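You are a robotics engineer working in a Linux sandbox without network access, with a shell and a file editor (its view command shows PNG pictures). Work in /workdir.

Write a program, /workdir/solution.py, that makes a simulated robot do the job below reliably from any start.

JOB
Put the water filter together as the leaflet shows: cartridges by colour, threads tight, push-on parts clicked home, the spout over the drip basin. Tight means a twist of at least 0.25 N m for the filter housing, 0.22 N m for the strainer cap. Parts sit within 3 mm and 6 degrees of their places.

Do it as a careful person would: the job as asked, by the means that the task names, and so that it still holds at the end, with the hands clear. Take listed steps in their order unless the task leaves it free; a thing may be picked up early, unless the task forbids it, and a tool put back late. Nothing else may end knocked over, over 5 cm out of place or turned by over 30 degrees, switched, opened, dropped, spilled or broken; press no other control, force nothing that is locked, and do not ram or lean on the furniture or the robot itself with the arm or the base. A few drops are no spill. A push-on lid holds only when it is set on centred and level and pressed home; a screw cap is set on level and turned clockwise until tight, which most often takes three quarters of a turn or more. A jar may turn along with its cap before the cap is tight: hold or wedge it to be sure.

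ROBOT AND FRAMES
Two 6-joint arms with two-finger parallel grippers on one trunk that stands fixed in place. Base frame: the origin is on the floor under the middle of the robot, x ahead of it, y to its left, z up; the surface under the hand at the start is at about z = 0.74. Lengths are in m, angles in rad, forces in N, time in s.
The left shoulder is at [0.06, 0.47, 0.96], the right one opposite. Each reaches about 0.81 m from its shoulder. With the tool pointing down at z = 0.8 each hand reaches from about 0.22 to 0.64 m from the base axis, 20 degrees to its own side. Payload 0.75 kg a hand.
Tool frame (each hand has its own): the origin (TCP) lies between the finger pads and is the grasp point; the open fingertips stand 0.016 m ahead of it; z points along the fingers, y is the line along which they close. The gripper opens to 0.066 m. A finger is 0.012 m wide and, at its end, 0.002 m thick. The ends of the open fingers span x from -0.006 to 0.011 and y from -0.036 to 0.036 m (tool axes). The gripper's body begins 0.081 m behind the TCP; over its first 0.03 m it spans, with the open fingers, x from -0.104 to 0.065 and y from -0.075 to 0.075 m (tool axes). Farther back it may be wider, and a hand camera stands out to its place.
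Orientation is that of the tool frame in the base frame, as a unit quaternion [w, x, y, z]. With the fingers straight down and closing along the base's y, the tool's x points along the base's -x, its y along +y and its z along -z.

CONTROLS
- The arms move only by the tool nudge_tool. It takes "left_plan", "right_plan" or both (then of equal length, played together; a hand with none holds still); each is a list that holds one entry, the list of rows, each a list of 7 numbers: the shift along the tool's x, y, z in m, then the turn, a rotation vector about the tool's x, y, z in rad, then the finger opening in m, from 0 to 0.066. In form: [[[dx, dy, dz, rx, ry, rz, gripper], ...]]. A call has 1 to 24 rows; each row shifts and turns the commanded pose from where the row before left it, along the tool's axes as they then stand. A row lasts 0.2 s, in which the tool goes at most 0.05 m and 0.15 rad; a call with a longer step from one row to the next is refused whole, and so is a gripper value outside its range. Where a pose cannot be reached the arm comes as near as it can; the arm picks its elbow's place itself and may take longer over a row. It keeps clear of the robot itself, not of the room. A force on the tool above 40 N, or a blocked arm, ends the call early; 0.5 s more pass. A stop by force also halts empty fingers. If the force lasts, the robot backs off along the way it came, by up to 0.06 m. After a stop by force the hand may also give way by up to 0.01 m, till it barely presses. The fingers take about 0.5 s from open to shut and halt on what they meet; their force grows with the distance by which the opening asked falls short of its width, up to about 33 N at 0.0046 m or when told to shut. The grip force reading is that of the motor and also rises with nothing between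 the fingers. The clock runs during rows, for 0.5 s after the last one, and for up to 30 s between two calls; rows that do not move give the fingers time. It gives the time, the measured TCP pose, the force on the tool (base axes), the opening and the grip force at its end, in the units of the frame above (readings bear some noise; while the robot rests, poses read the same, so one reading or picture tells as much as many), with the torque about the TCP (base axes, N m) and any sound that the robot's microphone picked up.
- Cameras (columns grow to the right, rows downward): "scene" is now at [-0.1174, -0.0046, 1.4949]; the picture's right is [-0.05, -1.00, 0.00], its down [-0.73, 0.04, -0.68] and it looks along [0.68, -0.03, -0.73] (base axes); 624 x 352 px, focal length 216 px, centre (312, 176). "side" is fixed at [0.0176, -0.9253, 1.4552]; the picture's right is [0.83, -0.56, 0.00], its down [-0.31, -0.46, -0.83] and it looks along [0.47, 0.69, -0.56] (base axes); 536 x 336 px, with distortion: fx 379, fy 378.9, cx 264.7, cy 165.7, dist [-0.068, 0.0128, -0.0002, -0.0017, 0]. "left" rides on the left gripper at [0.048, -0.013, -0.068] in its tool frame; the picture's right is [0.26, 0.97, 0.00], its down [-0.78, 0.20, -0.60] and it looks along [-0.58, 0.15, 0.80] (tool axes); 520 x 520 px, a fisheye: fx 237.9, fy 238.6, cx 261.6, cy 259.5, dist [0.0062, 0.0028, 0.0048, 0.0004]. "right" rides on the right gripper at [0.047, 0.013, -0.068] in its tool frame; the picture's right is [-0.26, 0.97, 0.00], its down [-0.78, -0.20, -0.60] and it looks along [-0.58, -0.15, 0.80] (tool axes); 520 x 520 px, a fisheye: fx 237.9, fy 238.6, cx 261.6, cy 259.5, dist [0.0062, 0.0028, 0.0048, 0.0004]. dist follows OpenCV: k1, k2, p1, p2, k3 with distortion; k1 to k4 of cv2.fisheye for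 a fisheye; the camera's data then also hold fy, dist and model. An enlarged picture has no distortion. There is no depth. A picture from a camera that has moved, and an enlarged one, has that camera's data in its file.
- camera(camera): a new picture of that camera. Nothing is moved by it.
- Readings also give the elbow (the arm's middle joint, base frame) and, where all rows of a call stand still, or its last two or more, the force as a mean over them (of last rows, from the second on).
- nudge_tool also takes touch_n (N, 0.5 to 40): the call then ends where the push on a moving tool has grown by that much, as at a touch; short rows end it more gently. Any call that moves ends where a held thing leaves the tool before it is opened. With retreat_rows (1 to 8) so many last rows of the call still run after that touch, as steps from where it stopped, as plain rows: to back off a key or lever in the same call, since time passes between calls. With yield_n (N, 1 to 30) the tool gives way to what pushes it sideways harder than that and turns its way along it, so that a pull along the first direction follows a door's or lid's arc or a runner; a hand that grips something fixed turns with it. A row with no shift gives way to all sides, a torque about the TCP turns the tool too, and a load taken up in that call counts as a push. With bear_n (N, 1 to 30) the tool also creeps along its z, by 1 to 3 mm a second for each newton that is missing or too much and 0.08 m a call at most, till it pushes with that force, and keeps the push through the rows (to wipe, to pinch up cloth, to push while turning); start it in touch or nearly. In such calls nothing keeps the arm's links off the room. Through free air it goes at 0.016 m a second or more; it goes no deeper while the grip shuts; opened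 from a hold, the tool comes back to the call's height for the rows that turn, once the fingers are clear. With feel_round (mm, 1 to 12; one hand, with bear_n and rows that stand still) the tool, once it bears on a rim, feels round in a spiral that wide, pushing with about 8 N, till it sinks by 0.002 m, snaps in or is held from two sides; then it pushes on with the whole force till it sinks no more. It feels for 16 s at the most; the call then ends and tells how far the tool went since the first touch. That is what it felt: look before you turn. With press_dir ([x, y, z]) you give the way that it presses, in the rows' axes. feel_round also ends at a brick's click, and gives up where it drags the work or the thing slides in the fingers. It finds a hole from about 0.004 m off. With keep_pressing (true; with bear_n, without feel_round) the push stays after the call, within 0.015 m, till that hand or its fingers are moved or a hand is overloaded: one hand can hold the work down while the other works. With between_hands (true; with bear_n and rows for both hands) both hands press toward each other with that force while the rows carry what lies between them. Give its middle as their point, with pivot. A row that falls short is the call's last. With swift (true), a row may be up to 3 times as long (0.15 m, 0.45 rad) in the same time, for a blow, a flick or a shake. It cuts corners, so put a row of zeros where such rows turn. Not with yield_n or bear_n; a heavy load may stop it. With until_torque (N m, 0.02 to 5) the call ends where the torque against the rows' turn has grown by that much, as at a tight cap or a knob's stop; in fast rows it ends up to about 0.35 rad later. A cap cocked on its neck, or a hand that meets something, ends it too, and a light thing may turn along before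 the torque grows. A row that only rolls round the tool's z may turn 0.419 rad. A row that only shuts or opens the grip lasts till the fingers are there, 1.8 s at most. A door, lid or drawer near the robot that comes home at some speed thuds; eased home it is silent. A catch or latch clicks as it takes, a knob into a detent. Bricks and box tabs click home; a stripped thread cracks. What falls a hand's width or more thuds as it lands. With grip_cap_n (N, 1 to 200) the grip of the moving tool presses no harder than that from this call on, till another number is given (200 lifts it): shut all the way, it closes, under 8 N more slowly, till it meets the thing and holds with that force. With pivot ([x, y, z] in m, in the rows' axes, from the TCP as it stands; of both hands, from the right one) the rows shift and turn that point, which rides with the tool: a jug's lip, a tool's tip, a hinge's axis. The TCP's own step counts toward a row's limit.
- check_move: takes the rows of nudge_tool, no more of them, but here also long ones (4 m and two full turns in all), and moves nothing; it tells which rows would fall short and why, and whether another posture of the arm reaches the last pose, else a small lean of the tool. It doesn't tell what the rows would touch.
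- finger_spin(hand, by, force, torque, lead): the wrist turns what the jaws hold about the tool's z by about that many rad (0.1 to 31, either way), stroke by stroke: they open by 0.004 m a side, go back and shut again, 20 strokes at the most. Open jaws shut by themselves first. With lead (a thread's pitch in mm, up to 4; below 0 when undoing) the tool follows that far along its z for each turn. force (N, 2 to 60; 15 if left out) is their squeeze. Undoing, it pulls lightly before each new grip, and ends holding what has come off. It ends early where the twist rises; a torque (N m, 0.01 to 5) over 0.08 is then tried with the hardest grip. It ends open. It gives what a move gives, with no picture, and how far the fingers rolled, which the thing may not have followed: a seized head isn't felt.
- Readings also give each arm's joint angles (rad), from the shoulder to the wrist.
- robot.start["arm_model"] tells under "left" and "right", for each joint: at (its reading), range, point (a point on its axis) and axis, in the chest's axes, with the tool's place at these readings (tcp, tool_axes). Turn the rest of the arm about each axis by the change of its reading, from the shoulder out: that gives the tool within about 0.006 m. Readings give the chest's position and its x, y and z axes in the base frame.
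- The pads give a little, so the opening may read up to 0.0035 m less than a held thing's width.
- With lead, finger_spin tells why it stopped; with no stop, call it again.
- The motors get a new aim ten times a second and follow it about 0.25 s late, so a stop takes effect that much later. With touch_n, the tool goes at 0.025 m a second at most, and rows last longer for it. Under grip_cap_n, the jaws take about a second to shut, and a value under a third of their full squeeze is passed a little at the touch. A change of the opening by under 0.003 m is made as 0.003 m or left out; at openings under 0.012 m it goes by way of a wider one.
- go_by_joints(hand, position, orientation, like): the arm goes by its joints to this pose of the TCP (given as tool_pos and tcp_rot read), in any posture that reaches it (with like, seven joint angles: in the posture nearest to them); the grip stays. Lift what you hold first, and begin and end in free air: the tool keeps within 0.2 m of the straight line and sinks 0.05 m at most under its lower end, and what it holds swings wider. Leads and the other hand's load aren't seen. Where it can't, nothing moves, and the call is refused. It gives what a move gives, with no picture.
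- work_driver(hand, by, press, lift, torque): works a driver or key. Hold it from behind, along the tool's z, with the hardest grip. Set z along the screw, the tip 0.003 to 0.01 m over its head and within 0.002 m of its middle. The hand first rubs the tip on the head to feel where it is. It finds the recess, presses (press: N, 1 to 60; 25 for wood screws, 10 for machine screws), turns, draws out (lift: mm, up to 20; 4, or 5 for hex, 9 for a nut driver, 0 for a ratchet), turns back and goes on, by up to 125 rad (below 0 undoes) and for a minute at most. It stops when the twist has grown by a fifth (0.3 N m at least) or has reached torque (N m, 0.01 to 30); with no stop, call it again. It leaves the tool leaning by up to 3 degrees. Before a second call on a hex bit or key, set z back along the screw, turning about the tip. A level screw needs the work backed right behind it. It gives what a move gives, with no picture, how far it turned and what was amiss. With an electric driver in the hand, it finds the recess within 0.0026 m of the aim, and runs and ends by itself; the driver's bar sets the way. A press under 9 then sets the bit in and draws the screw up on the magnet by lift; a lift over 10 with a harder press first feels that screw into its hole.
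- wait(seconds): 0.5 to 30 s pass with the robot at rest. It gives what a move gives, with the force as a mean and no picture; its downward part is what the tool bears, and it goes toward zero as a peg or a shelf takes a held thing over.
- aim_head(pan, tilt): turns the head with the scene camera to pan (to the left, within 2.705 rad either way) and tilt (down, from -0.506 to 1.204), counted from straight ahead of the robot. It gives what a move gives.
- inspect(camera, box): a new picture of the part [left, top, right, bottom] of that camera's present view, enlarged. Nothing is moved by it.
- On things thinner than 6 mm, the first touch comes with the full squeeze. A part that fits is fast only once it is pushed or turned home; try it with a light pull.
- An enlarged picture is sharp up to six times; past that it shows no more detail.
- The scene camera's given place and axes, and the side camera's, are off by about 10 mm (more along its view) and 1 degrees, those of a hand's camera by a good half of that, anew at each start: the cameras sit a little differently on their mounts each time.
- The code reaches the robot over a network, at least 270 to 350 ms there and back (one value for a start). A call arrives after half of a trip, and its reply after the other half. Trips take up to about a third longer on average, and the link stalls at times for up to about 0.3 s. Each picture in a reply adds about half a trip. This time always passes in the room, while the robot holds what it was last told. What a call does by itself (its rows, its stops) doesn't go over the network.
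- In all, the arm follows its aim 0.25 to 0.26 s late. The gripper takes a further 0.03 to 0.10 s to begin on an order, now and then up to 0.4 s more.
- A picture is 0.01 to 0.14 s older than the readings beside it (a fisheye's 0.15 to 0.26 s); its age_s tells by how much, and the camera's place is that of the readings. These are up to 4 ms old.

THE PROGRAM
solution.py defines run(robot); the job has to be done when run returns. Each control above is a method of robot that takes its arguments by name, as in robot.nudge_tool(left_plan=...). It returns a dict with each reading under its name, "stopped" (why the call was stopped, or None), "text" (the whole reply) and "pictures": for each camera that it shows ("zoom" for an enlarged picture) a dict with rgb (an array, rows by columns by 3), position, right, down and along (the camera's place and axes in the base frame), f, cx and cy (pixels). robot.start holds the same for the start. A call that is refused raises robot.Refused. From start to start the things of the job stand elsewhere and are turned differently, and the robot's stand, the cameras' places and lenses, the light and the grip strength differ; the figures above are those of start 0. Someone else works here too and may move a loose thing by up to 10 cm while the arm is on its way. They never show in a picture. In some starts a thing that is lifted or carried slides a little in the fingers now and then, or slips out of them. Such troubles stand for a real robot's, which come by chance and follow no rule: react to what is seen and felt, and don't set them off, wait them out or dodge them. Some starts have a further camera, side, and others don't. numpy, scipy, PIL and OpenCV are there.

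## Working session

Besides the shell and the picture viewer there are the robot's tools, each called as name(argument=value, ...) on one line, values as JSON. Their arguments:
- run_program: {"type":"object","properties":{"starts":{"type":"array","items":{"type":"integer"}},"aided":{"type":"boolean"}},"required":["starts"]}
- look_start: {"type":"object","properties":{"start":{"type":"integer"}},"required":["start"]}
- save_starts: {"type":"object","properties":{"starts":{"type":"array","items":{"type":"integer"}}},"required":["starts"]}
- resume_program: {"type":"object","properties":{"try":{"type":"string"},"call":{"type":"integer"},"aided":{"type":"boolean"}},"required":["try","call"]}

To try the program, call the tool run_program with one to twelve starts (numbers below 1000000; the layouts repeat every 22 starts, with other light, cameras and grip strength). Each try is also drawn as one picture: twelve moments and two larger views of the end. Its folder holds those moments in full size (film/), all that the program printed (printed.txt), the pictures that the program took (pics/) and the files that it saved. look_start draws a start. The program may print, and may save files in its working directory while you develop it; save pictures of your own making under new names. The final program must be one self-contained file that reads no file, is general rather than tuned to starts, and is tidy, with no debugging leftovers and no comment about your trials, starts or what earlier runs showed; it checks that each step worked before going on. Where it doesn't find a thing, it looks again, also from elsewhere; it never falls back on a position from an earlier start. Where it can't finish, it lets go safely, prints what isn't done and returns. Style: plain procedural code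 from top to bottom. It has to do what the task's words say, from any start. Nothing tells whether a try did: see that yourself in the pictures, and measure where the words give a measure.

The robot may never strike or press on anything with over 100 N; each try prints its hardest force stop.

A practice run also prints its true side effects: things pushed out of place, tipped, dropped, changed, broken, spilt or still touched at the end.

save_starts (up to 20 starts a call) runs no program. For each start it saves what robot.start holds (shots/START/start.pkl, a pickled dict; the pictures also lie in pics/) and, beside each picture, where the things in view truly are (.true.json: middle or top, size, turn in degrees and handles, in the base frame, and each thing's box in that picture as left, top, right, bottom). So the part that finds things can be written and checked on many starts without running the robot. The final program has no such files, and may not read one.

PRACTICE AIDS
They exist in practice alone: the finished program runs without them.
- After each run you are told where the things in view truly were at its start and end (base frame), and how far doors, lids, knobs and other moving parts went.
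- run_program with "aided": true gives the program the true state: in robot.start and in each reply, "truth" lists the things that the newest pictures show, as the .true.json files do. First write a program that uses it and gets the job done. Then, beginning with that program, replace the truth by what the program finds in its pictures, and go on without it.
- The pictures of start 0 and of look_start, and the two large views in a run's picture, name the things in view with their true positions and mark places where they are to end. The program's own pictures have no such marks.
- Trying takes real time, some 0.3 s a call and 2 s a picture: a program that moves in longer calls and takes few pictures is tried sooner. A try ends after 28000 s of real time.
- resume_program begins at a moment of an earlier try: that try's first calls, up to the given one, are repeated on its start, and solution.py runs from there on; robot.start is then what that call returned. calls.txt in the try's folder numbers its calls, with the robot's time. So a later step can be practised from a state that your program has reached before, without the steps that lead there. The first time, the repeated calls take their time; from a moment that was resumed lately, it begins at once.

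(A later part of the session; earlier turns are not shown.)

```bash
cd /workdir; cat src/g_plan.py src/i_handling.py
```

```text
# ---------------------------------------------------------------- planning: postures, grips and ways

ROOM = dict(parts=[])
BACK_OFF, LIFT, REGRIP_COST = 0.055, 0.04, 6
LOWEST, HIGHEST = np.array([-2.9, -1.7, 0.52, -2.7, 0.22, -2.9]), np.array([2.9, 1.185, 2.95, 2.7, 2.08, 2.9])
SPARE = np.array([0, 0.025, 0.15, 0.25, 0.1, 0.1])


def leaning(azimuth, lean):
    """The tool's axes when it points down and, by lean, outwards along azimuth."""
    return rot_z(azimuth) @ rot_y(-lean) @ DOWNWARD


def rest_angles(hand):
    return solve_chain(hand, pose([0.27, -0.62 * SIDE[hand], 1.1], leaning(-35 * DEG * SIDE[hand], 0)))


def strain(angles, lenient=False):
    """How awkward postures are; infinite where the arm cannot take them. Plans keep a margin that a lenient check gives up."""
    _, _, elbow, forearm, wrist, roll = np.moveaxis(angles, -1, 0)
    fine = ((angles > LOWEST - lenient * SPARE) & (angles < HIGHEST + lenient * SPARE)).all(-1)
    cost = (np.maximum(1 - elbow, 0) / 0.35) ** 2 + (np.maximum(0.55 - wrist, 0) / 0.22) ** 2 + (forearm / 1.8) ** 2 + (roll / 2.8) ** 4
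    return np.where(fine, cost, np.inf)


def within_reach(hand, T):
    """Angles for pose T, drawn in towards the shoulder and stood more upright as far as it takes."""
    inward = unit((shoulder(hand) - T[:3, 3]) * [1, 1, 0])
    tried = [(shift + 0.12 * share, pose(T[:3, 3] + shift * inward, turn(share * turn_vector(turn_onto(T[:3, 2], -UP))) @ T[:3, :3]))
             for shift in np.arange(-0.06, 0.4, 0.01) for share in (0, 0.25, 0.5, 1)]
    angles = angles_for(hand, np.array([T for _, T in tried]))
    return angles[np.argmin(np.array([abs(change) for change, _ in tried]) + 0.01 * strain(angles))]


def loose_parts(kind=None):
    return [part for part in ROOM["parts"] if kind in (None, part["kind"]) and not part["on"] and part["kind"] not in FIXTURES]


def shape_of(part):
    return moved(part["T"], SHAPES[part["kind"]])


def whereabouts(part):
    """Where a part is or, if it has gone missing, where it last was; None if it was never seen."""
    return part["last"] if part["T"] is None else part["T"]


def stand_of(kind):
    return next((part for part in ROOM["parts"] if part["kind"] == STAND.get(kind) and part["T"] is not None), None)


def rests_on(stand, part):
    if stand is None or STAND.get(part["kind"]) != stand["kind"] or whereabouts(part) is None:
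        return False
    return any(np.linalg.norm((whereabouts(stand) @ T - whereabouts(part))[:3, 3]) < 0.012 for T in ON_STAND[part["kind"]])


def surroundings(*left_out):
    """The solids of everything on the table, but for some parts and what the hands hold."""
    held = [arm["holds"] for arm in ARMS.values()]
    parts = [part for part in ROOM["parts"] if part["T"] is not None and not any(part is other for other in [*left_out, *held])]
    return TRUNK + moved(ROOM["base"], BASE) + [solid for part in parts for solid in shape_of(part)]


def clearance(tools, balls, solids, floor=TABLE_TOP):
    """For each of a stack of poses, how far the balls that ride with it stay from the solids and the table."""
    points = apply(tools, balls[:, :3])
    flat = points.reshape(-1, 3)
    gap = flat[:, 2] - floor
    for s in solids:
        near = np.flatnonzero(np.sum((flat - s["T"][:3, 3]) ** 2, 1) < (bulk(s) + 0.075) ** 2)
        gap[near] = np.minimum(gap[near], distance_to([s], flat[near]))
    return (gap.reshape(points.shape[:2]) - balls[:, 3]).min(1)


def part_balls(kind, T=np.eye(4)):
    """Points on a part's surface, as balls of no size."""
    return np.pad(apply(T, surface_points(kind)), ((0, 0), (0, 1)))


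def opening_for(width):
    return min(width + 0.018, WIDE_OPEN)


@functools.cache
def grips(kind):
    """All ways to grip a part: the tool's poses in the part's frame, the widths, and what each is good for."""
    found = []
    for middle, closing, width, depth, use in grip_lines(kind):
        across = unit(UP - closing[2] * closing) if closing[2] < 0.9 else np.eye(3)[0]
        for sign in (1, -1)[:1 + (len(spins(kind)) == 1)]:
            axes = np.stack([np.cross(sign * closing, -across), sign * closing, -across], 1)
            leans = np.arange(-180, 180, 7.5) * DEG
            to_low_corner = np.clip(leans / (15 * DEG), -1, 1)[:, None] * [0.003 * (kind == "ring"), 0, 0]
            tools = pose(middle, axes @ rot_y(leans)) @ pose([-FINGER_X, 0, -depth] + to_low_corner)
            balls = hand_balls(opening_for(width))
            room = np.min([clearance(tools @ pose([0, 0, -back]), balls, SHAPES[kind], -1) for back in (0, 0.015, 0.03, BACK_OFF)], 0)
            body = np.min([clearance(tools @ pose([0, 0, -back]), balls[20:], SHAPES[kind], -1) for back in (0, 0.03, BACK_OFF)], 0)
            found += [(T, width, use) for T in tools[(room > 0.003) & (body > (0.012 if kind == "spout" else 0))]]
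    return [np.array(column) for column in zip(*found)]


def tool_costs(hand, tools, width, solids, rise, lenient=False):
    """What it costs to have the tool at each of these poses, to lift it by rise and to back it off with open fingers."""
    cost, margin = np.full(len(tools), np.inf), -0.003 if lenient else 0.002
    some = (tools[:, 2, 2] < -0.1) & (abs(tools[:, 2, 1]) < 0.87)
    cost[some] = sum(share * strain(angles_for(hand, T), lenient) for share, T in
                     ((1, tools[some]), (0.3, tools[some] @ pose([0, 0, -BACK_OFF])), (0.5, shifted(tools[some], rise * UP))))
    some = np.isfinite(cost)
    if some.any():
        at, balls = tools[some], hand_balls(opening_for(width))
        tips = clearance(at, balls[:8], solids)
        body = np.min([clearance(at, balls[8:], solids), clearance(shifted(at, rise / 2 * UP), balls, solids)]
                      + [clearance(at @ pose([0, 0, -back]), balls, solids) for back in (BACK_OFF / 2, BACK_OFF)], 0)
        cost[some] += ((np.arccos(np.minimum(-at[:, 2, 2], 1)) / (45 * DEG)) ** 3 + 6 * at[:, 2, 1] ** 2 + 2 * np.maximum(at[:, 2, 0], 0) ** 0.5
                       + np.where((tips > margin - 0.0055) & (body > margin), (np.maximum(0.016 - body, 0) / 0.008) ** 2, np.inf))
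    return cost


def grip_costs(hand, kind, T, solids, wanted, rise=LIFT):
    """What each of the wanted grips costs with the part at T, at its best spin; and the tool's pose for it."""
    tools, widths, _ = grips(kind)
    tools = T @ pose(R=rot_z(spins(kind))) @ tools[:, None]
    cost = np.full(tools.shape[:2], np.inf)
    for width in np.unique(widths[wanted]):
        some = wanted & (widths == width)
        cost[some] = tool_costs(hand, tools[some].reshape(-1, 4, 4), width, solids, rise).reshape(some.sum(), -1)
    return cost.min(1), tools[np.arange(len(cost)), cost.argmin(1)]


def take_costs(part, solids):
    """What each grip on a part costs each hand where the part is, and the tool's poses for them."""
    wanted = grips(part["kind"])[2] != TURNING
    return map(np.array, zip(*[grip_costs(hand, part["kind"], part["T"], solids, wanted, lift_for(part)) for hand in SIDE]))


def seat_of(part):
    return ROOM["base"] @ part["seat"]


def seatings(part):
    """The poses in which a part may be put on, each with its cost: spout and elbow can be swivelled once they are on."""
    yaws = dict(spout=(0, 30, 60, 90), elbow=(0, -45, 45, 90)).get(part["kind"], (0,))
    return [(seat_of(part) @ pose(R=rot_z(yaw * DEG)), (2.5 + abs(yaw) / 45) * (yaw != 0)) for yaw in yaws]


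def headroom(part):
    """How high over its seat a part is brought in."""
    return HEADROOM.get(part["kind"], part["sink"] + 0.03)


def lift_for(part):
    """How far a part is lifted when it is taken: right off its seat if it is on there."""
    on_seat = "seat" in part and np.linalg.norm((part["T"] - seat_of(part))[:2, 3]) < 0.02
    return max(headroom(part), LIFT) if on_seat else LIFT


def upright(T):
    return T[2, 2] > 0.9


def resting_places(kind, lying, solids):
    """Free places where a part can be set down between two grips, standing or lying."""
    ways = [T[:3, :3] for T in ways_to_rest(kind, lying)[::(6 if kind == "spout" else 3) if lying else 2]]
    count = 1 if lying else 8 if len(ways) == 1 else 3
    places = []
    for R in ways:
        spots = shifted(on_table(kind, R), grid_of(np.arange(0.24, 0.6, 0.03), np.arange(-0.42, 0.43, 0.03)))
        free = clearance(spots, part_balls(kind), solids, -1)
        worth = np.minimum(free, 0.06) - 0.1 * np.hypot(spots[:, 0, 3] - 0.36, spots[:, 1, 3])
        chosen = []
        for k in np.argsort(-worth):
            if free[k] > 0.02 and len(chosen) < count and all(np.linalg.norm(spots[k, :3, 3] - T[:3, 3]) > 0.07 for T in chosen):
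                chosen.append(spots[k])
        places += chosen
    return places


def places_for(part, solids):
    """Free places for a part: standing, and also lying if it lies now or can't stand."""
    standing = resting_places(part["kind"], False, solids)
    return standing + ([] if standing and upright(part["T"]) else resting_places(part["kind"], True, solids))


def plan_grip(part):
    """The next move of a part: the hand, the tool's pose, the grip's width, where to set it down (None: on its seat), the cost."""
    kind, solids = part["kind"], surroundings(part)
    if kind == "ring" and stand_of(kind) is not None:
        solids = solids + moved(stand_of(kind)["T"], RIB_ENDS)
    in_part, widths, uses = grips(kind)
    slanting = (kind != "spout") * (np.maximum(np.arccos(np.clip(-in_part[:, 2, 2], -1, 1)) - 45 * DEG, 0) / (6 * DEG)) ** 2
    here, tools = take_costs(part, solids)
    if np.isinf(here.min()):
        return None
    onward = np.min([[grip_costs(hand, kind, T, solids, uses == MOUNTING, headroom(part))[0] + extra for hand in SIDE]
                     for T, extra in seatings(part)], 0) + slanting
    via, places = np.full(onward.shape, -1), []
    if (here + onward).min() > (100 if kind == "spout" else REGRIP_COST + 1):
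        places = places_for(part, solids)
        useful = np.isfinite(here).any(0) | (uses == MOUNTING) | (uses == MOVING) & (kind == "elbow")
        there = np.array([[grip_costs(hand, kind, T, solids, useful)[0] for hand in SIDE] for T in places])
        for _ in range(2 if places else 0):
            through = there + (there + onward).min((1, 2), keepdims=True) + REGRIP_COST
            via = np.where(through.min(0) < onward, through.argmin(0), via)
            onward = np.minimum(onward, through.min(0))
    best = np.unravel_index(np.argmin(here + onward), here.shape)
    if np.isinf(here[best] + onward[best]):
        return None
    return list(SIDE)[best[0]], tools[best], widths[best[1]], places[via[best]] if via[best] >= 0 else None, (here + onward)[best]


def way_clearance(hand, path, solids):
    """How far the hand, what it holds and the forearm stay from everything along a path of angles."""
    arm = ARMS[hand]
    balls = hand_balls(max(arm["gap"], arm["opening"]))
    if arm["holds"] is not None:
        balls = np.vstack([balls, part_balls(arm["holds"]["kind"], arm["grip"])])
    joints = chain(hand, path)[1] + arm["faults"][12:15]
    forearm = pose(joints[:, 3], np.eye(3)), pose((joints[:, 3] + joints[:, 2]) / 2, np.eye(3))
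    return np.min([clearance(true_pose(hand, path), balls, solids)]
                  + [clearance(T, np.array([[0, 0, 0, 0.045]]), solids) for T in forearm], 0)


def plan_way(hand, goal):
    """Joint angles to pass on the way to the angles goal: straight there if that is clear, else over the top."""
    start, solids = ARMS[hand]["angles"], surroundings()
    ends = true_pose(hand, np.array([start, goal]))
    ways = [[start, goal]]
    for height in (0.86, 0.92, 0.98, 1.05, 1.12):
        for inward in (0, 0.1):
            over = [within_reach(hand, shifted(T, max(height - T[2, 3], 0) * UP + inward * unit((shoulder(hand) - T[:3, 3]) * [1, 1, 0])))
                    for T in ends]
            ways += [[start, over[0], goal], [start, over[1], goal], [start, *over, goal]]
    at_ends = np.minimum(way_clearance(hand, np.array([start, goal]), solids), 0.03)
    best = (-np.inf, None)
    for way in ways:
        path = np.vstack([np.linspace(a, b, int(abs(b - a).max() / 0.06) + 8) for a, b in zip(way, way[1:])])
        places = true_pose(hand, path)[:, :3, 3]
        wanted = np.min([np.minimum(end + 0.3 * np.linalg.norm(places - T[:3, 3], axis=1), 0.03) for end, T in zip(at_ends, ends)], 0)
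        short = (way_clearance(hand, path, solids) - wanted).min()
        if short > -0.002:
            return way
        best = max(best, (short, way), key=lambda option: option[0])
    return best[1]


def travel(robot, hand, angles):
    """Takes the hand to these angles, clear of everything; the other arm makes way first."""
    for other in ARMS:
        if other != hand:
            park(robot, other)
    way = plan_way(hand, angles)
    pace = 1.0 if ARMS[hand]["holds"] is None else 0.8
    return follow(robot, hand, np.vstack([joint_line(hand, a, b, pace) for a, b in zip(way, way[1:]) if abs(b - a).max() > 1e-4]))


def park(robot, hand):
    if abs(ARMS[hand]["angles"] - rest_angles(hand)).max() < 0.1:
        return
    way = plan_way(hand, rest_angles(hand))
    follow(robot, hand, np.vstack([joint_line(hand, a, b) for a, b in zip(way, way[1:])]), rest=0)
    settle_aim(robot, hand, rest_angles(hand))
# ---------------------------------------------------------------- seeing what the hand works on


def hidden_by(hand, view, *left_out):
    """All that a hand's picture shows besides some parts: the table, the other things and the fingers."""
    return TABLE + surroundings(*left_out) + moved(view["tool"], fingers(ARMS[hand]["gap"]))


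def fit_part(views, kind, T, others, spread, reach):
    motion, share, count, _ = fit(views, moved(T, SHAPES[kind]), others, T[:3, 3], np.diag(spread), reach)
    return motion @ T, share * min(count / 30, 1)


def look_at(robot, hand, kind, T):
    """An enlarged picture of a part at T, or of its lower end if it is tall."""
    points = apply(T, surface_points(kind))
    return look_closely(robot, hand, points[points[:, 2] < points[:, 2].min() + 0.09])


def locate_stand(hand, view, stand):
    """Finds exactly where a stand is, and with it what rests on it."""
    load, stand["last"] = [part for part in ROOM["parts"] if part["T"] is not None and rests_on(stand, part)], stand["T"]
    score, T = find_part(view, stand, hidden_by(hand, view, stand, *load), 0.13)
    if score > CONVINCING:
        for thing in (stand, *load):
            thing["T"] = T @ inv(stand["last"]) @ thing["T"]


def locate(robot, hand, part):
    """Finds exactly where a part rests, from where the hand is. False if it is not about where it was expected."""
    kind, expected, stand = part["kind"], part["T"], stand_of(part["kind"])
    view = classify(balanced(look(robot, hand)))
    if rests_on(stand, part):
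        locate_stand(hand, view, stand)
    part["last"] = part["T"]
    others = hidden_by(hand, view, part)
    score, T = find_part(view, part, others, 0.13)
    if score < CONVINCING:
        part.update(T=None, level=False, missed=part["missed"] + [expected])
        return False
    tilt = 0.03 if kind == "spout" or not part["level"] else 0.01
    part["T"] = fit_part([view, look_at(robot, hand, kind, T)], kind, T, others, [0.002, 0.002, 0.001, tilt, tilt, 0.05], 12)[0]
    part["missed"] = []
    closest = min(np.linalg.norm(turn_vector(part["T"][:3, :3] @ rot_z(spin) @ expected[:3, :3].T)) for spin in spins(kind))
    return np.linalg.norm((part["T"] - expected)[:3, 3]) < 0.025 and closest < 15 * DEG


def fit_held(views, kind, T, others):
    """Where a held part is: about at T, unless the pictures show that it has slid or tipped. None if they don't show it."""
    at, solids = views[0]["tool"], SHAPES[kind]
    pinch = apply(at, [FINGER_X, 0, 0.008])

    def laid(guess, spread, reach):
        freedom = np.diag(spread) @ np.kron(np.eye(2), at[:3, :3].T)
        motion, share, count, _ = fit(views, moved(guess, solids), others, pinch, freedom, reach)
        return (share - 0.2) * count ** 0.75, share * min(count / 60, 1), motion @ guess

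    firm, guesses = laid(T, [0.001, 0.0005, 0.001, 0.003, 0.01, 0.008], 10), [T]
    if firm[1] < 0.6:
        ways = [turned_about(pinch, turn(angle * DEG * at[:3, 1])) @ T for angle in range(-54, 55, 6)]
        places = grid_of(np.arange(-0.012, 0.013, 0.002), np.arange(-0.006, 0.031, 0.002)) @ at[:3, [0, 2, 1]].T
        guesses += [T for _, T in search(unexplained(classify(balanced(views[0])), others), solids, ways, places, np.inf)[:5]]
    slid = max([laid(guess, [0.004, 0.0007, 0.004, 0.03, 0.12, 0.05], 32) for guess in guesses], key=lambda option: option[0])
    _, share, T = slid if slid[0] > firm[0] and slid[1] > 1.1 * firm[1] + 0.02 else firm
    return T if share > 0.3 else None


def see_grip(hand, views):
    """Notes how the held part lies in the fingers. A ring that is squashed out of shape is taken to lie as it was gripped."""
    arm, at = ARMS[hand], views[0]["tool"]
    if arm["holds"]["kind"] != "ring" or arm["gap"] > 0.05:
        T = fit_held(views, arm["holds"]["kind"], at @ arm["grip"], hidden_by(hand, views[0]))
        arm["grip"] = arm["grip"] if T is None else inv(at) @ T


def see_base(hand, views):
    """The base's pose as this hand sees it from where it is, or as noted if it is hidden. Notes where the base has slid to."""
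    arm, at = ARMS[hand], views[0]["tool"]
    around = TABLE + moved(at, fingers(arm["gap"]))
    around += [solid for part in ROOM["parts"] if part["T"] is not None and not part["on"]
               for solid in moved(held_pose(hand) if part is arm["holds"] else part["T"], SHAPES[part["kind"]])]
    load = [solid for part in ROOM["parts"] if part["on"] for solid in moved(inv(ROOM["base"]), shape_of(part))]
    best = (0.4, ROOM["base"])
    for within in (0, 0.03, 0.13):
        start = seek_base(classify(balanced(views[0])), around, within) if within else ROOM["base"]
        if start is not None:
            freedom = np.diag([0.003, 0.003, 0.002, 0.006, 0.006, 0.012])
            motion, share, count, _ = fit(views, moved(start, BASE), around + moved(start, load), at[:3, 3], freedom, 16)
            best = max(best, (share * min(count / 40, 1), motion @ start), key=lambda option: option[0])
        if best[0] > 0.55:
            break
    shift_base(best[1])
    return best[1]


def as_if_exact(views, base):
    """The views with their cameras moved so that the base, which they show at this pose, lies where it is noted."""
    return [dict(view, T=ROOM["base"] @ inv(base) @ view["T"], tool=ROOM["base"] @ inv(base) @ view["tool"]) for view in views]


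# ---------------------------------------------------------------- taking parts and setting them down

SQUEEZE, TOUCH = dict(ring=8, gauze=12), 4


def held_pose(hand):
    return tool(hand) @ ARMS[hand]["grip"]


def above_table(at):
    """The tool's pose, raised if its fingertips would touch the table."""
    corners = apply(at, [(FINGER_X + x, y, FINGER_END) for x in (-0.006, 0.006) for y in (-0.03, 0.03)])
    return shifted(at, max(TABLE_TOP + 0.0003 - corners[:, 2].min(), 0) * UP)


def approach(robot, hand, at, width):
    """Brings the open fingers from their backed-off pose round a part."""
    ARMS[hand]["opening"] = opening_for(width)
    slide(robot, hand, at @ pose([0, 0, -0.035]))
    slide(robot, hand, at, stride=0.008)
    trim(robot, hand, at, np.array([0, 0, 0.01]))


def back_off(robot, hand):
    slide(robot, hand, tool(hand) @ pose([0, 0, -BACK_OFF]))


def still_held(robot, hand):
    """Whether the part is still between the fingers, as their opening shows. If it is gone they open, and it counts as lost."""
    arm = ARMS[hand]
    if arm["holds"] is not None and (arm["slipped"] or arm["gap"] < 0.36 * arm["width"]):
        arm["holds"].update(T=None, last=held_pose(hand), level=False, on=False)
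        arm["holds"] = None
        set_opening(robot, hand, WIDE_OPEN, grip_cap_n=200)
    return arm["holds"] is not None


def take(robot, hand, part, at, width):
    """Grips a part with the tool at a pose, corrected by a look from near by, and lifts it."""
    arm = ARMS[hand]
    grip, expected = inv(at) @ part["T"], part["T"]
    arm["opening"] = WIDE_OPEN
    travel(robot, hand, angles_for(hand, at @ pose([0, 0, -BACK_OFF])))
    if not locate(robot, hand, part):
        return False
    if len(spins(part["kind"])) > 4:
        part["T"] = pose(part["T"][:3, 3], turn_onto(expected[:3, 2], part["T"][:3, 2]) @ expected[:3, :3])
    else:
        part["T"] = min(part["T"] @ pose(R=rot_z(spins(part["kind"]))), key=lambda T: np.linalg.norm(difference(T, expected)[3:]))
    at = above_table(part["T"] @ inv(grip))
    if np.isinf(strain(angles_for(hand, at), True)):
        return False
    approach(robot, hand, at, width)
    if part["kind"] == "ring" and not rests_on(stand_of("ring"), part):
        push(robot, hand, np.array([FINGER_X, 0, FINGER_END]), TOUCH)
    set_opening(robot, hand, 0, grip_cap_n=SQUEEZE.get(part["kind"], 200))
    missed = difference(inv(tool(hand)) @ at, np.eye(4)) * [1, 0, 1, 0, 1, 0]
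    arm.update(holds=part, grip=twist(missed, np.zeros(3)) @ inv(at) @ part["T"], width=width, taken_at=tool(hand), slipped=False)
    if not still_held(robot, hand):
        back_off(robot, hand)
        return False
    slide(robot, hand, shifted(tool(hand), lift_for(part) * UP), stride=0.008)
    return still_held(robot, hand)


def let_go(robot, hand):
    """Opens the fingers and backs off the way they came."""
    arm = ARMS[hand]
    ease(robot, hand)
    arm["holds"]["T"] = held_pose(hand)
    set_opening(robot, hand, opening_for(arm["width"]), grip_cap_n=200)
    arm["holds"] = None
    back_off(robot, hand)


def best_pose(hand, places, rise):
    """Of some places, each with a cost, the pose for the held part that suits the arm best; None if none will do."""
    arm = ARMS[hand]
    poses = [(T @ pose(R=rot_z(spin)), extra) for T, extra in places for spin in spins(arm["holds"]["kind"])]
    for lenient in (False, True) if poses else ():
        tools = np.array([T for T, _ in poses]) @ inv(arm["grip"])
        cost = tool_costs(hand, tools, arm["width"], surroundings(), rise, lenient) + [extra for _, extra in poses]
        if np.isfinite(cost.min()):
            return poses[cost.argmin()][0]
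    return None


def carry(robot, hand, places, rise):
    """Carries the held part to over the best of some places. Returns its pose there, None if that can't be done."""
    T = best_pose(hand, places, rise)
    if T is not None:
        travel(robot, hand, angles_for(hand, shifted(T, rise * UP) @ inv(ARMS[hand]["grip"])))
    return T if still_held(robot, hand) else None


def height_over(hand, T):
    return (held_pose(hand) - T)[2, 3]


def touch_down(robot, hand, T):
    """Lowers the held part step by step till it rests on something, which should be when it is at T."""
    slide(robot, hand, shifted(tool(hand), -0.008 * UP), stride=0.004)
    asked = height_over(hand, T)
    while asked > -0.004 and height_over(hand, T) - asked < 0.006 and still_held(robot, hand):
        step = min(asked + 0.0045, 0.007)
        glide(robot, hand, -step * UP)
        asked -= step


def put_down(robot, hand, place=None):
    """Sets the held part down: at this place or, if it has slid so that this won't do, at any free one or where it was taken."""
    arm = ARMS[hand]
    part, T = arm["holds"], None
    for _ in range(3):
        T = None if place is None else carry(robot, hand, [(place, 0)], LIFT)
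        for lying in (False, True):
            if T is None and still_held(robot, hand):
                T = carry(robot, hand, [(free, 0) for free in resting_places(part["kind"], lying, surroundings())], LIFT)
        before, place = arm["grip"], T
        if T is None:
            break
        see_grip(hand, [look(robot, hand)])
        if (abs(difference(arm["grip"], before)) < np.repeat([0.006, 3 * DEG], 3)).all():
            break
    if T is None and still_held(robot, hand):
        T = arm["taken_at"] @ arm["grip"]
        travel(robot, hand, angles_for(hand, shifted(arm["taken_at"], LIFT * UP)))
    if still_held(robot, hand):
        touch_down(robot, hand, T)
    if still_held(robot, hand):
        let_go(robot, hand)
        part.update(T=shifted(T, (part["T"] - T)[:3, 3] * [1, 1, 0]), level=True)
```

```bash
cd /workdir; cat src/f_find.py src/h_survey.py | cut -c1-200
```

```text
# ---------------------------------------------------------------- finding things by their colours

CLASSES = [name for name in COLOURS if name != "unknown"]


def colour_space(rgb):
    logs = np.log(np.float32(rgb) + 6)
    return np.stack([logs.mean(-1), logs[..., 0] - logs[..., 1], logs[..., 1] - logs[..., 2]], -1)


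def balanced(view):
    """A view with its exposure and colour cast set right by the table, or by the white plate where no table shows."""
    pixels = view["image"][view["usable"] > 0][::7]
    tones = colour_space(pixels)
    brown = pixels[(abs(tones[:, 1] - 0.33) < 0.2) & (abs(tones[:, 2] - 0.33) < 0.2)]
    if len(brown) > 0.08 * len(pixels):
        gain = COLOURS["table"] / np.median(brown, 0)
    else:
        gain = COLOURS["white"] / np.percentile(pixels, 80, 0)
    return dict(view, image=np.float32(view["image"] * gain))


def classify(view):
    """Adds to a balanced view how well each pixel fits each class of colour."""
    tones = colour_space(view["image"])
    fits = []
    for name in CLASSES:
        off = tones - colour_space(COLOURS[name])
        leeway = 0.08 + 0.0014 * np.ptp(COLOURS[name]) + 100 / np.max(COLOURS[name]) ** 2
        fits.append(np.exp(-0.5 * (off[..., 0] / np.where(off[..., 0] > 0, 0.25, 0.4)) ** 2
                           - 0.5 * (off[..., 1] ** 2 + off[..., 2] ** 2) / leeway ** 2))
    fits = np.nan_to_num(np.stack(fits, -1))
    view["fits"] = fits / (fits.max(-1, keepdims=True) + 0.01)
    view["fits"][..., CLASSES.index("chrome")] = 1 - view["fits"][..., CLASSES.index("table")]
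    return view


def classes_of(solids):
    return np.array([CLASSES.index(s["colour"]) if s["colour"] in CLASSES else -1 for s in solids] + [-1])


def template(solids, eye, size=26):
    """Points on the visible faces of solids and just beside them: place, class, sign and weight."""
    centre = np.mean([s["T"][:3, 3] for s in solids], 0)
    R = turn_onto(UP, unit(centre - eye))
    corners = (outline(solids, eye)[0] - eye) @ R
    corners = np.clip(corners[:, :2] / np.maximum(corners[:, 2:], 1e-4), -1.5, 1.5)
    low, high = corners.min(0), corners.max(0)
    pitch = max(np.sqrt(np.prod(high - low)), 0.1 * (high - low).max(), 1e-3) / size
    grid = np.stack(np.meshgrid(*[np.arange(a - 2 * pitch, b + 2.5 * pitch, pitch) for a, b in zip(low, high)], [1.0]), -1)[:, :, 0]
    rays = unit(grid.reshape(-1, 3)) @ R.T
    depth, index, _ = cast(solids, eye, rays)
    away, (rows, columns) = distance_transform_edt((index < 0).reshape(grid.shape[:2]), return_indices=True)
    away, nearest = away.ravel(), (rows * grid.shape[1] + columns).ravel()
    kinds = classes_of(solids)[index[nearest]]
    keep = (kinds >= 0) & ((away == 0) | (abs(away - 2) < 0.5))
    kinds, inside = kinds[keep], away[keep] == 0
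    weight = np.where(inside, np.bincount(kinds, inside)[kinds].clip(1) ** -0.5, 1.0)
    weight = np.where(inside, 0.65 * weight / (weight[inside].sum() + 1e-9), 0.35 / max((~inside).sum(), 1))
    return eye + rays[keep] * depth[nearest][keep, None], kinds, inside, weight


def class_fits(view, points, kinds):
    """How well a view fits these classes at these points, and whether it shows the points."""
    pixels = np.rint(project(view, points)).astype(int)
    columns, rows = pixels[..., 0].clip(0, view["usable"].shape[1] - 1), pixels[..., 1].clip(0, view["usable"].shape[0] - 1)
    return view["fits"][rows, columns, kinds], view["usable"][rows, columns] > 0


def agreement(view, pattern, shifts):
    """How well a template fits a view, from 0 to 1, at each of some shifts."""
    points, kinds, inside, weight = pattern
    fits, shown = class_fits(view, points + shifts[:, None], kinds)
    return np.where(shown, np.where(inside, fits, 1 - fits), np.where(inside, 0.4, 0.8)) @ weight / weight.sum()


def colour_match(view, solids, others):
    """How well the colours of solids fit a view where others leave them in sight, and how much of them only they explain."""
    eye = view["T"][:3, 3]
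    points, kinds, inside, weight = template(solids, eye)
    if not inside.any():
        return 0.0, 0.0
    depth, index, _ = cast(others, eye, unit(points - eye))
    fits, shown = class_fits(view, points, kinds)
    shown &= depth > np.linalg.norm(points - eye, axis=1) - 0.012
    behind = classes_of(others)[index]
    explained = class_fits(view, points, behind)[0] * (behind >= 0)
    match = np.average(np.where(inside, fits, np.maximum(1 - fits, explained)), weights=weight * shown * (inside | (behind >= 0)) + 1e-9)
    return match, np.average(fits * shown * (1 - explained), weights=weight * inside)


def grid_of(xs, ys):
    return np.stack(np.meshgrid(xs, ys, [0.0]), -1).reshape(-1, 3)


def search(view, solids, ways, places, cell_size=0.16):
    """Tries solids in each of some poses at each of some places; gives the best fits, as score and pose, the best first."""
    found = []
    cells = np.floor(places[:, :2] / cell_size) @ [1, 100]
    for cell in np.unique(cells):
        middle = places[cells == cell].mean(0)
        shifts = places[cells == cell] - middle
        for T in ways:
            pattern = template(moved(shifted(T, middle), solids), view["T"][:3, 3])
            if not pattern[2].any():
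                continue
            few = np.searchsorted(np.cumsum(pattern[3]), (np.arange(24) + 0.5) / 24 * pattern[3].sum())
            likely = shifts[np.argsort(-agreement(view, [column[few] for column in pattern[:3]] + [np.ones(24)], shifts))[:20]]
            scores = agreement(view, pattern, likely)
            found.append((scores.max(), shifted(T, middle + likely[scores.argmax()])))
    return sorted(found, key=lambda option: -option[0])


def verify(view, solids, T, others, tilt=0.01, expected=True):
    """Lays solids that are about at T on a view's edges. Returns how convincing that is, from 0 to about 1, and their pose.

    Chrome has faint edges and takes on the colours round it, so where it is expected its outline is enough.
    """
    chrome = solids[0]["colour"] == "chrome"
    tilt, size = max(tilt, 0.03 * chrome), max(bulk(solid) for solid in solids)
    reach = int(np.clip((0.008 + 0.1 * size) * view["f"][0] / np.linalg.norm((T - view["T"])[:3, 3]), 6, 32))
    freedom = np.diag([0.004, 0.004, 0.0012 + 0.03 * tilt, tilt, tilt, 0.12])
    motion, share, count, _ = fit([view], moved(T, solids), others, T[:3, 3], freedom, reach)
    match, telling = colour_match(view, moved(motion @ T, solids), others)
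    edges = min((share / 0.52) ** 2 if chrome else share / 0.75, 1.1) * min(count / 12, 1)
    colours = np.clip(2 * match - (0.5 if chrome else 0.8), 0, 1.1) * min(telling / 0.3, 1)
    return edges * max(colours, 0.7 * (chrome and expected)), motion @ T


def unexplained(view, known):
    """A view with those pixels left out of use that show known solids."""
    usable = view["usable"].copy()
    for solid, kind in zip(known, classes_of(known)):
        points = outline([solid], view["T"][:3, 3])[0]
        points = points[in_view(view, points)]
        if len(points) > 8 and solid["colour"] not in ("table", "wood"):
            hull = cv2.convexHull(np.int32(project(view, points)))
            x, y, width, height = cv2.boundingRect(hull)
            window = np.s_[y:y + height, x:x + width]
            covered = cv2.fillConvexPoly(np.zeros_like(usable[window]), hull - [x, y], 1) > 0
            usable[window][covered & ((kind < 0) | (view["fits"][window][..., kind] > 0.3))] = 0
    return dict(view, usable=usable)


def spot(view, solids, ways, places, others, tilt=0.01):
    """Where solids most convincingly are, of some poses at some places: how convincing it is, and their pose."""
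    found, tried = [(0.0, None)], []
    for score, T in search(unexplained(view, others), solids, ways, places):
        if len(tried) == 8 or score < 0.55:
            break
        if sum(np.linalg.norm((T - other)[:3, 3]) < 0.025 for other in tried) < 4:
            tried.append(T)
            found.append(verify(view, solids, T, others, tilt, False))
    return max(found, key=lambda option: option[0])
# ---------------------------------------------------------------- getting to know the room and the arms

BASE_MIDDLE = np.array([-0.035, -0.04, 0])


def scene_view(picture):
    view = make_view(picture)
    view["T"] = ROOM["scene_error"] @ view["T"]
    return view


def scene_closely(robot, point, focal=900):
    """An enlarged picture from the head's camera round a point."""
    lens = ROOM["scene_lens"]
    size = np.array(lens["usable"].shape[::-1])
    half = size * lens["f"][0] / focal / 2
    middle = np.clip(project(lens, point), half, size - half)
    return scene_view(robot.inspect(camera="scene", box=np.append(middle - half, middle + half).tolist())["pictures"]["zoom"])


def find_base(robot):
    """Finds the base and, since it stands level on the table, sets the head's camera right by it."""
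    robot.aim_head(pan=0, tilt=0.87)
    ROOM["scene_error"] = np.eye(4)
    lens = ROOM["scene_lens"] = classify(balanced(scene_view(robot.camera(camera="scene")["pictures"]["scene"])))
    ways = [pose(PLATE_TOP * UP, rot_z(yaw * DEG)) for yaw in range(-20, 21, 5)]
    for _, T in search(lens, BASE, ways, grid_of(np.arange(0.33, 0.79, 0.008), np.arange(-0.31, 0.31, 0.008)))[:6]:
        view = scene_closely(robot, apply(T, BASE_MIDDLE), 1000)
        motion, share, _, _ = fit([view], moved(T, BASE), TABLE, apply(T, BASE_MIDDLE), free_motions(0.012, 0.025), 32, 4)
        if share > 0.5:
            seen, eye = motion @ T, view["T"][:3, 3]
            ray = turn_onto(seen[:3, 2], UP) @ (seen[:3, 3] - eye)
            ROOM["base"] = pose(eye + ray * (PLATE_TOP - eye[2]) / ray[2], levelled(seen)[:3, :3])
            ROOM["home"], ROOM["scene_error"] = ROOM["base"], ROOM["base"] @ inv(seen)
            lens["T"] = ROOM["scene_error"] @ lens["T"]
            return True
    return False


def hide_dark(view):
    """Leaves the broad dark patches of a picture, which are the robot's own, out of use."""
    dark = cv2.morphologyEx(np.uint8(view["image"].max(2) < 55), cv2.MORPH_OPEN, np.ones((19, 19), np.uint8))
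    return dict(view, usable=view["usable"] * (1 - cv2.dilate(dark, np.ones((13, 13), np.uint8))))


def learn_mount(hand, views):
    """Finds how the camera sits on the hand from where it shows the fingertips."""
    arm = ARMS[hand]
    merged = dict(views[0], T=arm["told_mount"], image=np.mean([view["image"] for view in views], 0))
    backdrop = [box(3, 3, 0.3, 0.4, "white")]
    guesses = [pose(0.005 * merged["T"][:3, :3] @ shift) for shift in itertools.product((-2, -1, 0, 1, 2), (-2, -1, 0, 1, 2), (-1, 1))]
    fits = [(fit([merged], moved(T, fingertips(arm["gap"])), backdrop, np.zeros(3), 0.006 * np.eye(6)[:3], 20), T) for T in guesses]
    (motion, share, _, _), T = max(fits, key=lambda result: result[0][1])
    arm["mount"] = inv(motion @ T) @ arm["told_mount"]
    return share


def sight_base(hand, view, doubt):
    """Finds the base in a picture from a hand and keeps the camera's place by it, to learn the arm's faults from."""
    arm = ARMS[hand]
    camera = true_pose(hand, view["angles"]) @ mount(hand)
    view = dict(view, T=camera)
    others = TABLE + moved(true_pose(hand, view["angles"]), fingers(arm["gap"]))
    freedom = free_motions(0.002 + 0.2 * doubt, doubt)
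    ticks = [0] if doubt < 0.03 else [-0.06, 0, 0.06]
    guesses = [turned_about(camera[:3, 3], turn(camera[:3, :3] @ [a, b, 0])) for a in ticks for b in ticks]
    fits = [(fit([view], moved(T @ ROOM["base"], BASE), others, camera[:3, 3], freedom, 24, 4), T) for T in guesses]
    (motion, share, count, information), T = max(fits, key=lambda result: result[0][1] * result[0][2] ** 0.5)
    if share < 0.55 or count < 120:
        return False
    spread = freedom.T @ np.linalg.inv(information + 0.01 * np.eye(6)) @ freedom * 4 + free_motions(0.001, 0.0035) ** 2
    arm["sightings"].append((view["angles"], inv(motion @ T) @ camera, np.linalg.inv(np.linalg.cholesky(spread))))
    learn_faults(hand)
    return True


def learn_arm(robot, hand):
    """Looks at the base from several postures, to learn how the hand and its camera really stand."""
    middle, views = apply(ROOM["base"], BASE_MIDDLE), []
    for swing, lean, roll in ((0, 5, 0), (-35, 20, 0), (-25, 42, 20), (0, 38, 0), (25, 42, -20), (35, 20, 0), (0, 15, 45), (0, 15, -45)):
        azimuth = heading(middle - shoulder(hand)) + swing * DEG
        place = middle + rot_z(azimuth) @ [-0.075 - 0.0008 * lean, 0, 0.18]
        angles = within_reach(hand, pose(place, leaning(azimuth, lean * DEG) @ rot_z(roll * DEG)))
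        follow(robot, hand, joint_line(hand, ARMS[hand]["angles"], angles), rest=2)
        views.append(look(robot, hand))
    if learn_mount(hand, views) < 0.4:
        return False
    for _ in range(2):
        views = [view for view in views if not sight_base(hand, hide_dark(view), 0.05 if len(ARMS[hand]["sightings"]) < 2 else 0.015)]
    return len(ARMS[hand]["sightings"]) >= 4




# ---------------------------------------------------------------- finding the parts

PLAIN, CONVINCING = 0.75, 0.45
SEARCH_ORDER = [*FIXTURES, "ring", "spout", "sediment", "membrane", "housing", "carbon", "basin", "grid", "knob", "cap", "elbow", "gauze"]


def mosaic(tiles):
    """One view made of enlarged pictures from one camera."""
    centre = np.max([tile["c"] for tile in tiles], 0)
    size = np.max([centre - tile["c"] + tile["usable"].shape[::-1] for tile in tiles], 0).astype(int)
    whole = dict(tiles[0], c=centre, image=np.zeros((size[1], size[0], 3), np.float32), usable=np.zeros(size[::-1], np.uint8))
    for tile in map(balanced, tiles):
        shift = np.column_stack([np.eye(2), centre - tile["c"]])
        inside = cv2.warpAffine(tile["usable"], shift, size, flags=cv2.INTER_NEAREST) > 0
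        whole["image"][inside], whole["usable"][inside] = cv2.warpAffine(tile["image"], shift, size)[inside], 1
    return whole


def view_table(robot):
    """The whole table, enlarged, as the head's camera sees it with both arms out of the way."""
    for hand in ARMS:
        park(robot, hand)
    lens = ROOM["scene_lens"]
    size = np.array(lens["usable"].shape[::-1]) * lens["f"][0] / 950
    corners = project(lens, [(0.22, 0, TABLE_TOP), (0.56, -0.06, TABLE_TOP), (0.88, 0, TABLE_TOP + 0.1)])
    middle = np.array([corners[1, 0], corners[::2, 1].mean()])
    middles = [middle + 0.98 * size * [column, row] for column in (-1, 0, 1) for row in (-0.5, 0.5)]
    return classify(mosaic([scene_view(robot.inspect(camera="scene", box=[*(m - size / 2), *(m + size / 2)])["pictures"]["zoom"])
                            for m in middles]))


def worth_a_look(part, places, within):
    """Which places lie within a distance of where a part last was, and have not twice turned out to be empty."""
    last = pose() if part["last"] is None else part["last"]
    distances = [np.linalg.norm(places[..., :2] - T[:2, 3], axis=-1) for T in (last, *part["missed"])]
    return (distances[0] < within) & (sum(distance < 0.015 for distance in distances[1:]) < 2)


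def places_to_search(view, part, others, within):
    """The free places on the table, the base's plate or a stand at which a view shows something that may be the part."""
    step = dict(ring=0.0025, leaflet=0.01).get(part["kind"], 0.004)
    places = grid_of(np.arange(0.18, 0.9, step), np.arange(-0.74, 0.64, step))
    places = places[worth_a_look(part, places, within)]
    stands = [shape_of(stand)[0] for stand in map(stand_of, STAND) if stand is not None and part["kind"] not in FIXTURES]
    for slab in moved(ROOM["base"], BASE[:1]) + stands:
        top = slab["T"][2, 3] + slab["half"][2]
        places[distance_to([slab], places + (top - 0.001) * UP) < 0, 2] = top - TABLE_TOP
    points = places + (TABLE_TOP + 0.012) * UP
    shown = in_view(view, points) if len(points) else []
    if part["kind"] == "ring" or not any(shown):
        return places[shown]
    busy = cv2.dilate(np.uint8(view["fits"][..., CLASSES.index("table")] < 0.3), np.ones((9, 9), np.uint8))
    shown &= sample(busy, project(view, points)[:, None], cv2.INTER_NEAREST)[:, 0] > 0
    return places[shown][distance_to(others, points[shown]) > 0.005]


def likely_poses(part, within):
    """Where to look for a part first: where it last was, on its stand and, if it was lost near its seat, on that."""
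    kind, last, stand = part["kind"], part["last"], stand_of(part["kind"])
    likely = [] if stand is None else [stand["T"] @ T for T in ON_STAND[kind]]
    if last is not None:
        likely.append(last)
        if "seat" in part and np.linalg.norm((seat_of(part) - last)[:2, 3]) < 0.06:
            likely += [pose(seat_of(part)[:3, 3] + share * part["sink"] * UP, levelled(last)[:3, :3]) for share in (0, 0.5, 1)]
    taken = [other["T"][:3, 3] for other in ROOM["parts"] if other["kind"] == kind and other["T"] is not None and other is not part]
    return [T for T in likely if worth_a_look(part, T[:3, 3], within) and not any(np.linalg.norm(T[:3, 3] - p) < 0.03 for p in taken)]


def find_part(view, part, others, within=2.0):
    """Looks for a part in a view: where it is likely to be, then all round. Returns how convincing that is, and the pose."""
    kind, last, tilt = part["kind"], part["last"], 0.01 if part["level"] else 0.1
    solids = SHAPES[kind]
    if kind == "board":
        rings = ON_STAND["ring"] if last is None else [inv(last) @ whereabouts(ring) for ring in ROOM["parts"] if rests_on(part, ring)]
        solids = solids + [solid for T in rings for solid in moved(T, SHAPES["ring"])]
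    found = [(0.0, None)] + [verify(view, solids, T, others, tilt) for T in likely_poses(part, within)]
    near = np.arange(-0.024, 0.025, 0.003)
    if last is not None and not part["missed"] and max(score for score, _ in found) < PLAIN:
        found.append(spot(view, solids, [shifted(last, -last[:3, 3] * [1, 1, 0])], grid_of(last[0, 3] + near, last[1, 3] + near), others, tilt))
    for lying in (True, False) if kind in ("housing", "elbow") else (False, True):
        if max(score for score, _ in found) < (CONVINCING if kind == "spout" else PLAIN):
            found.append(spot(view, solids, ways_to_rest(kind, lying), places_to_search(view, part, others, within), others, tilt))
    return max(found, key=lambda option: option[0])


def find_parts(view, parts, hidden=()):
    """Looks for these parts, the plainest first, and once more for those that the others may have been hiding."""
    for needed in (PLAIN, CONVINCING):
        for part in sorted(parts, key=lambda part: SEARCH_ORDER.index(part["kind"])):
            if part["T"] is None:
                score, T = find_part(view, part, TABLE + surroundings() + list(hidden))
                if score > (CONVINCING if part["kind"] in (*FIXTURES, "spout") else needed):
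                    part.update(T=T, last=T)


def shift_base(T):
    """Notes that the base, with all that is on it, has slid to about T."""
    level = pose([*T[:2, 3], PLATE_TOP], rot_z(heading(T[:3, 0])))
    for part in ROOM["parts"]:
        if part["on"]:
            part["T"] = level @ inv(ROOM["base"]) @ part["T"]
    ROOM["base"] = level


def seek_base(view, others, within):
    """Looks for the base, with what is on it, round where it was. Returns its pose, None if the view doesn't show it."""
    load = [solid for part in ROOM["parts"] if part["on"] for solid in moved(inv(ROOM["base"]), shape_of(part))]
    ticks = np.arange(-within, within, 0.005)
    ways = [pose(PLATE_TOP * UP, rot_z(yaw * DEG) @ ROOM["base"][:3, :3]) for yaw in range(-15, 16, 3)]
    score, T = spot(view, BASE + load, ways, grid_of(*ROOM["base"][:2, 3, None] + ticks), others)
    return T if score > CONVINCING else None


def survey(robot):
    """Looks over the table for all loose things. One that is hidden now is taken to be where it was."""
    view = view_table(robot)
    base = seek_base(view, TABLE, 0.13)
    if base is not None and np.linalg.norm((base - ROOM["base"])[:3, 3]) > 0.004:
        shift_base(base)
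    loose = [part for part in ROOM["parts"] if not part["on"]]
    before = [part["T"] for part in loose]
    for part, T in zip(loose, before):
        if T is not None and verify(view, SHAPES[part["kind"]], T, TABLE + surroundings(part))[0] < CONVINCING:
            part.update(T=None, last=T, level=part["kind"] in FIXTURES)
    find_parts(view, loose)
    for part, T in zip(loose, before):
        if part["T"] is None and T is not None:
            part.update(T=T, level=True)


def find_again(robot, part):
    """Looks for a part that is not where it was: with the head's camera, then with the hands' from over the table."""
    survey(robot)
    spots = [(x, y) for x in (0.42, 0.62) for y in (-0.45, -0.15, 0.15, 0.42)] + [(0.76, y) for y in (-0.4, -0.1, 0.15, 0.4)]
    last = ROOM["base"] if part["last"] is None else part["last"]
    for x, y in sorted(spots, key=lambda at: np.linalg.norm(last[:2, 3] - at)):
        if part["T"] is not None:
            break
        hand = "left" if y > 0 else "right"
        azimuth = heading([x, y, 0] - shoulder(hand))
        ARMS[hand]["opening"] = WIDE_OPEN
        travel(robot, hand, within_reach(hand, pose([x, y, 1.02] - 0.13 * rot_z(azimuth)[:, 0], leaning(azimuth, 0))))
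        view = classify(balanced(look(robot, hand)))
        find_parts(view, [part], moved(view["tool"], fingers(WIDE_OPEN)))
    return part["T"] is not None
```

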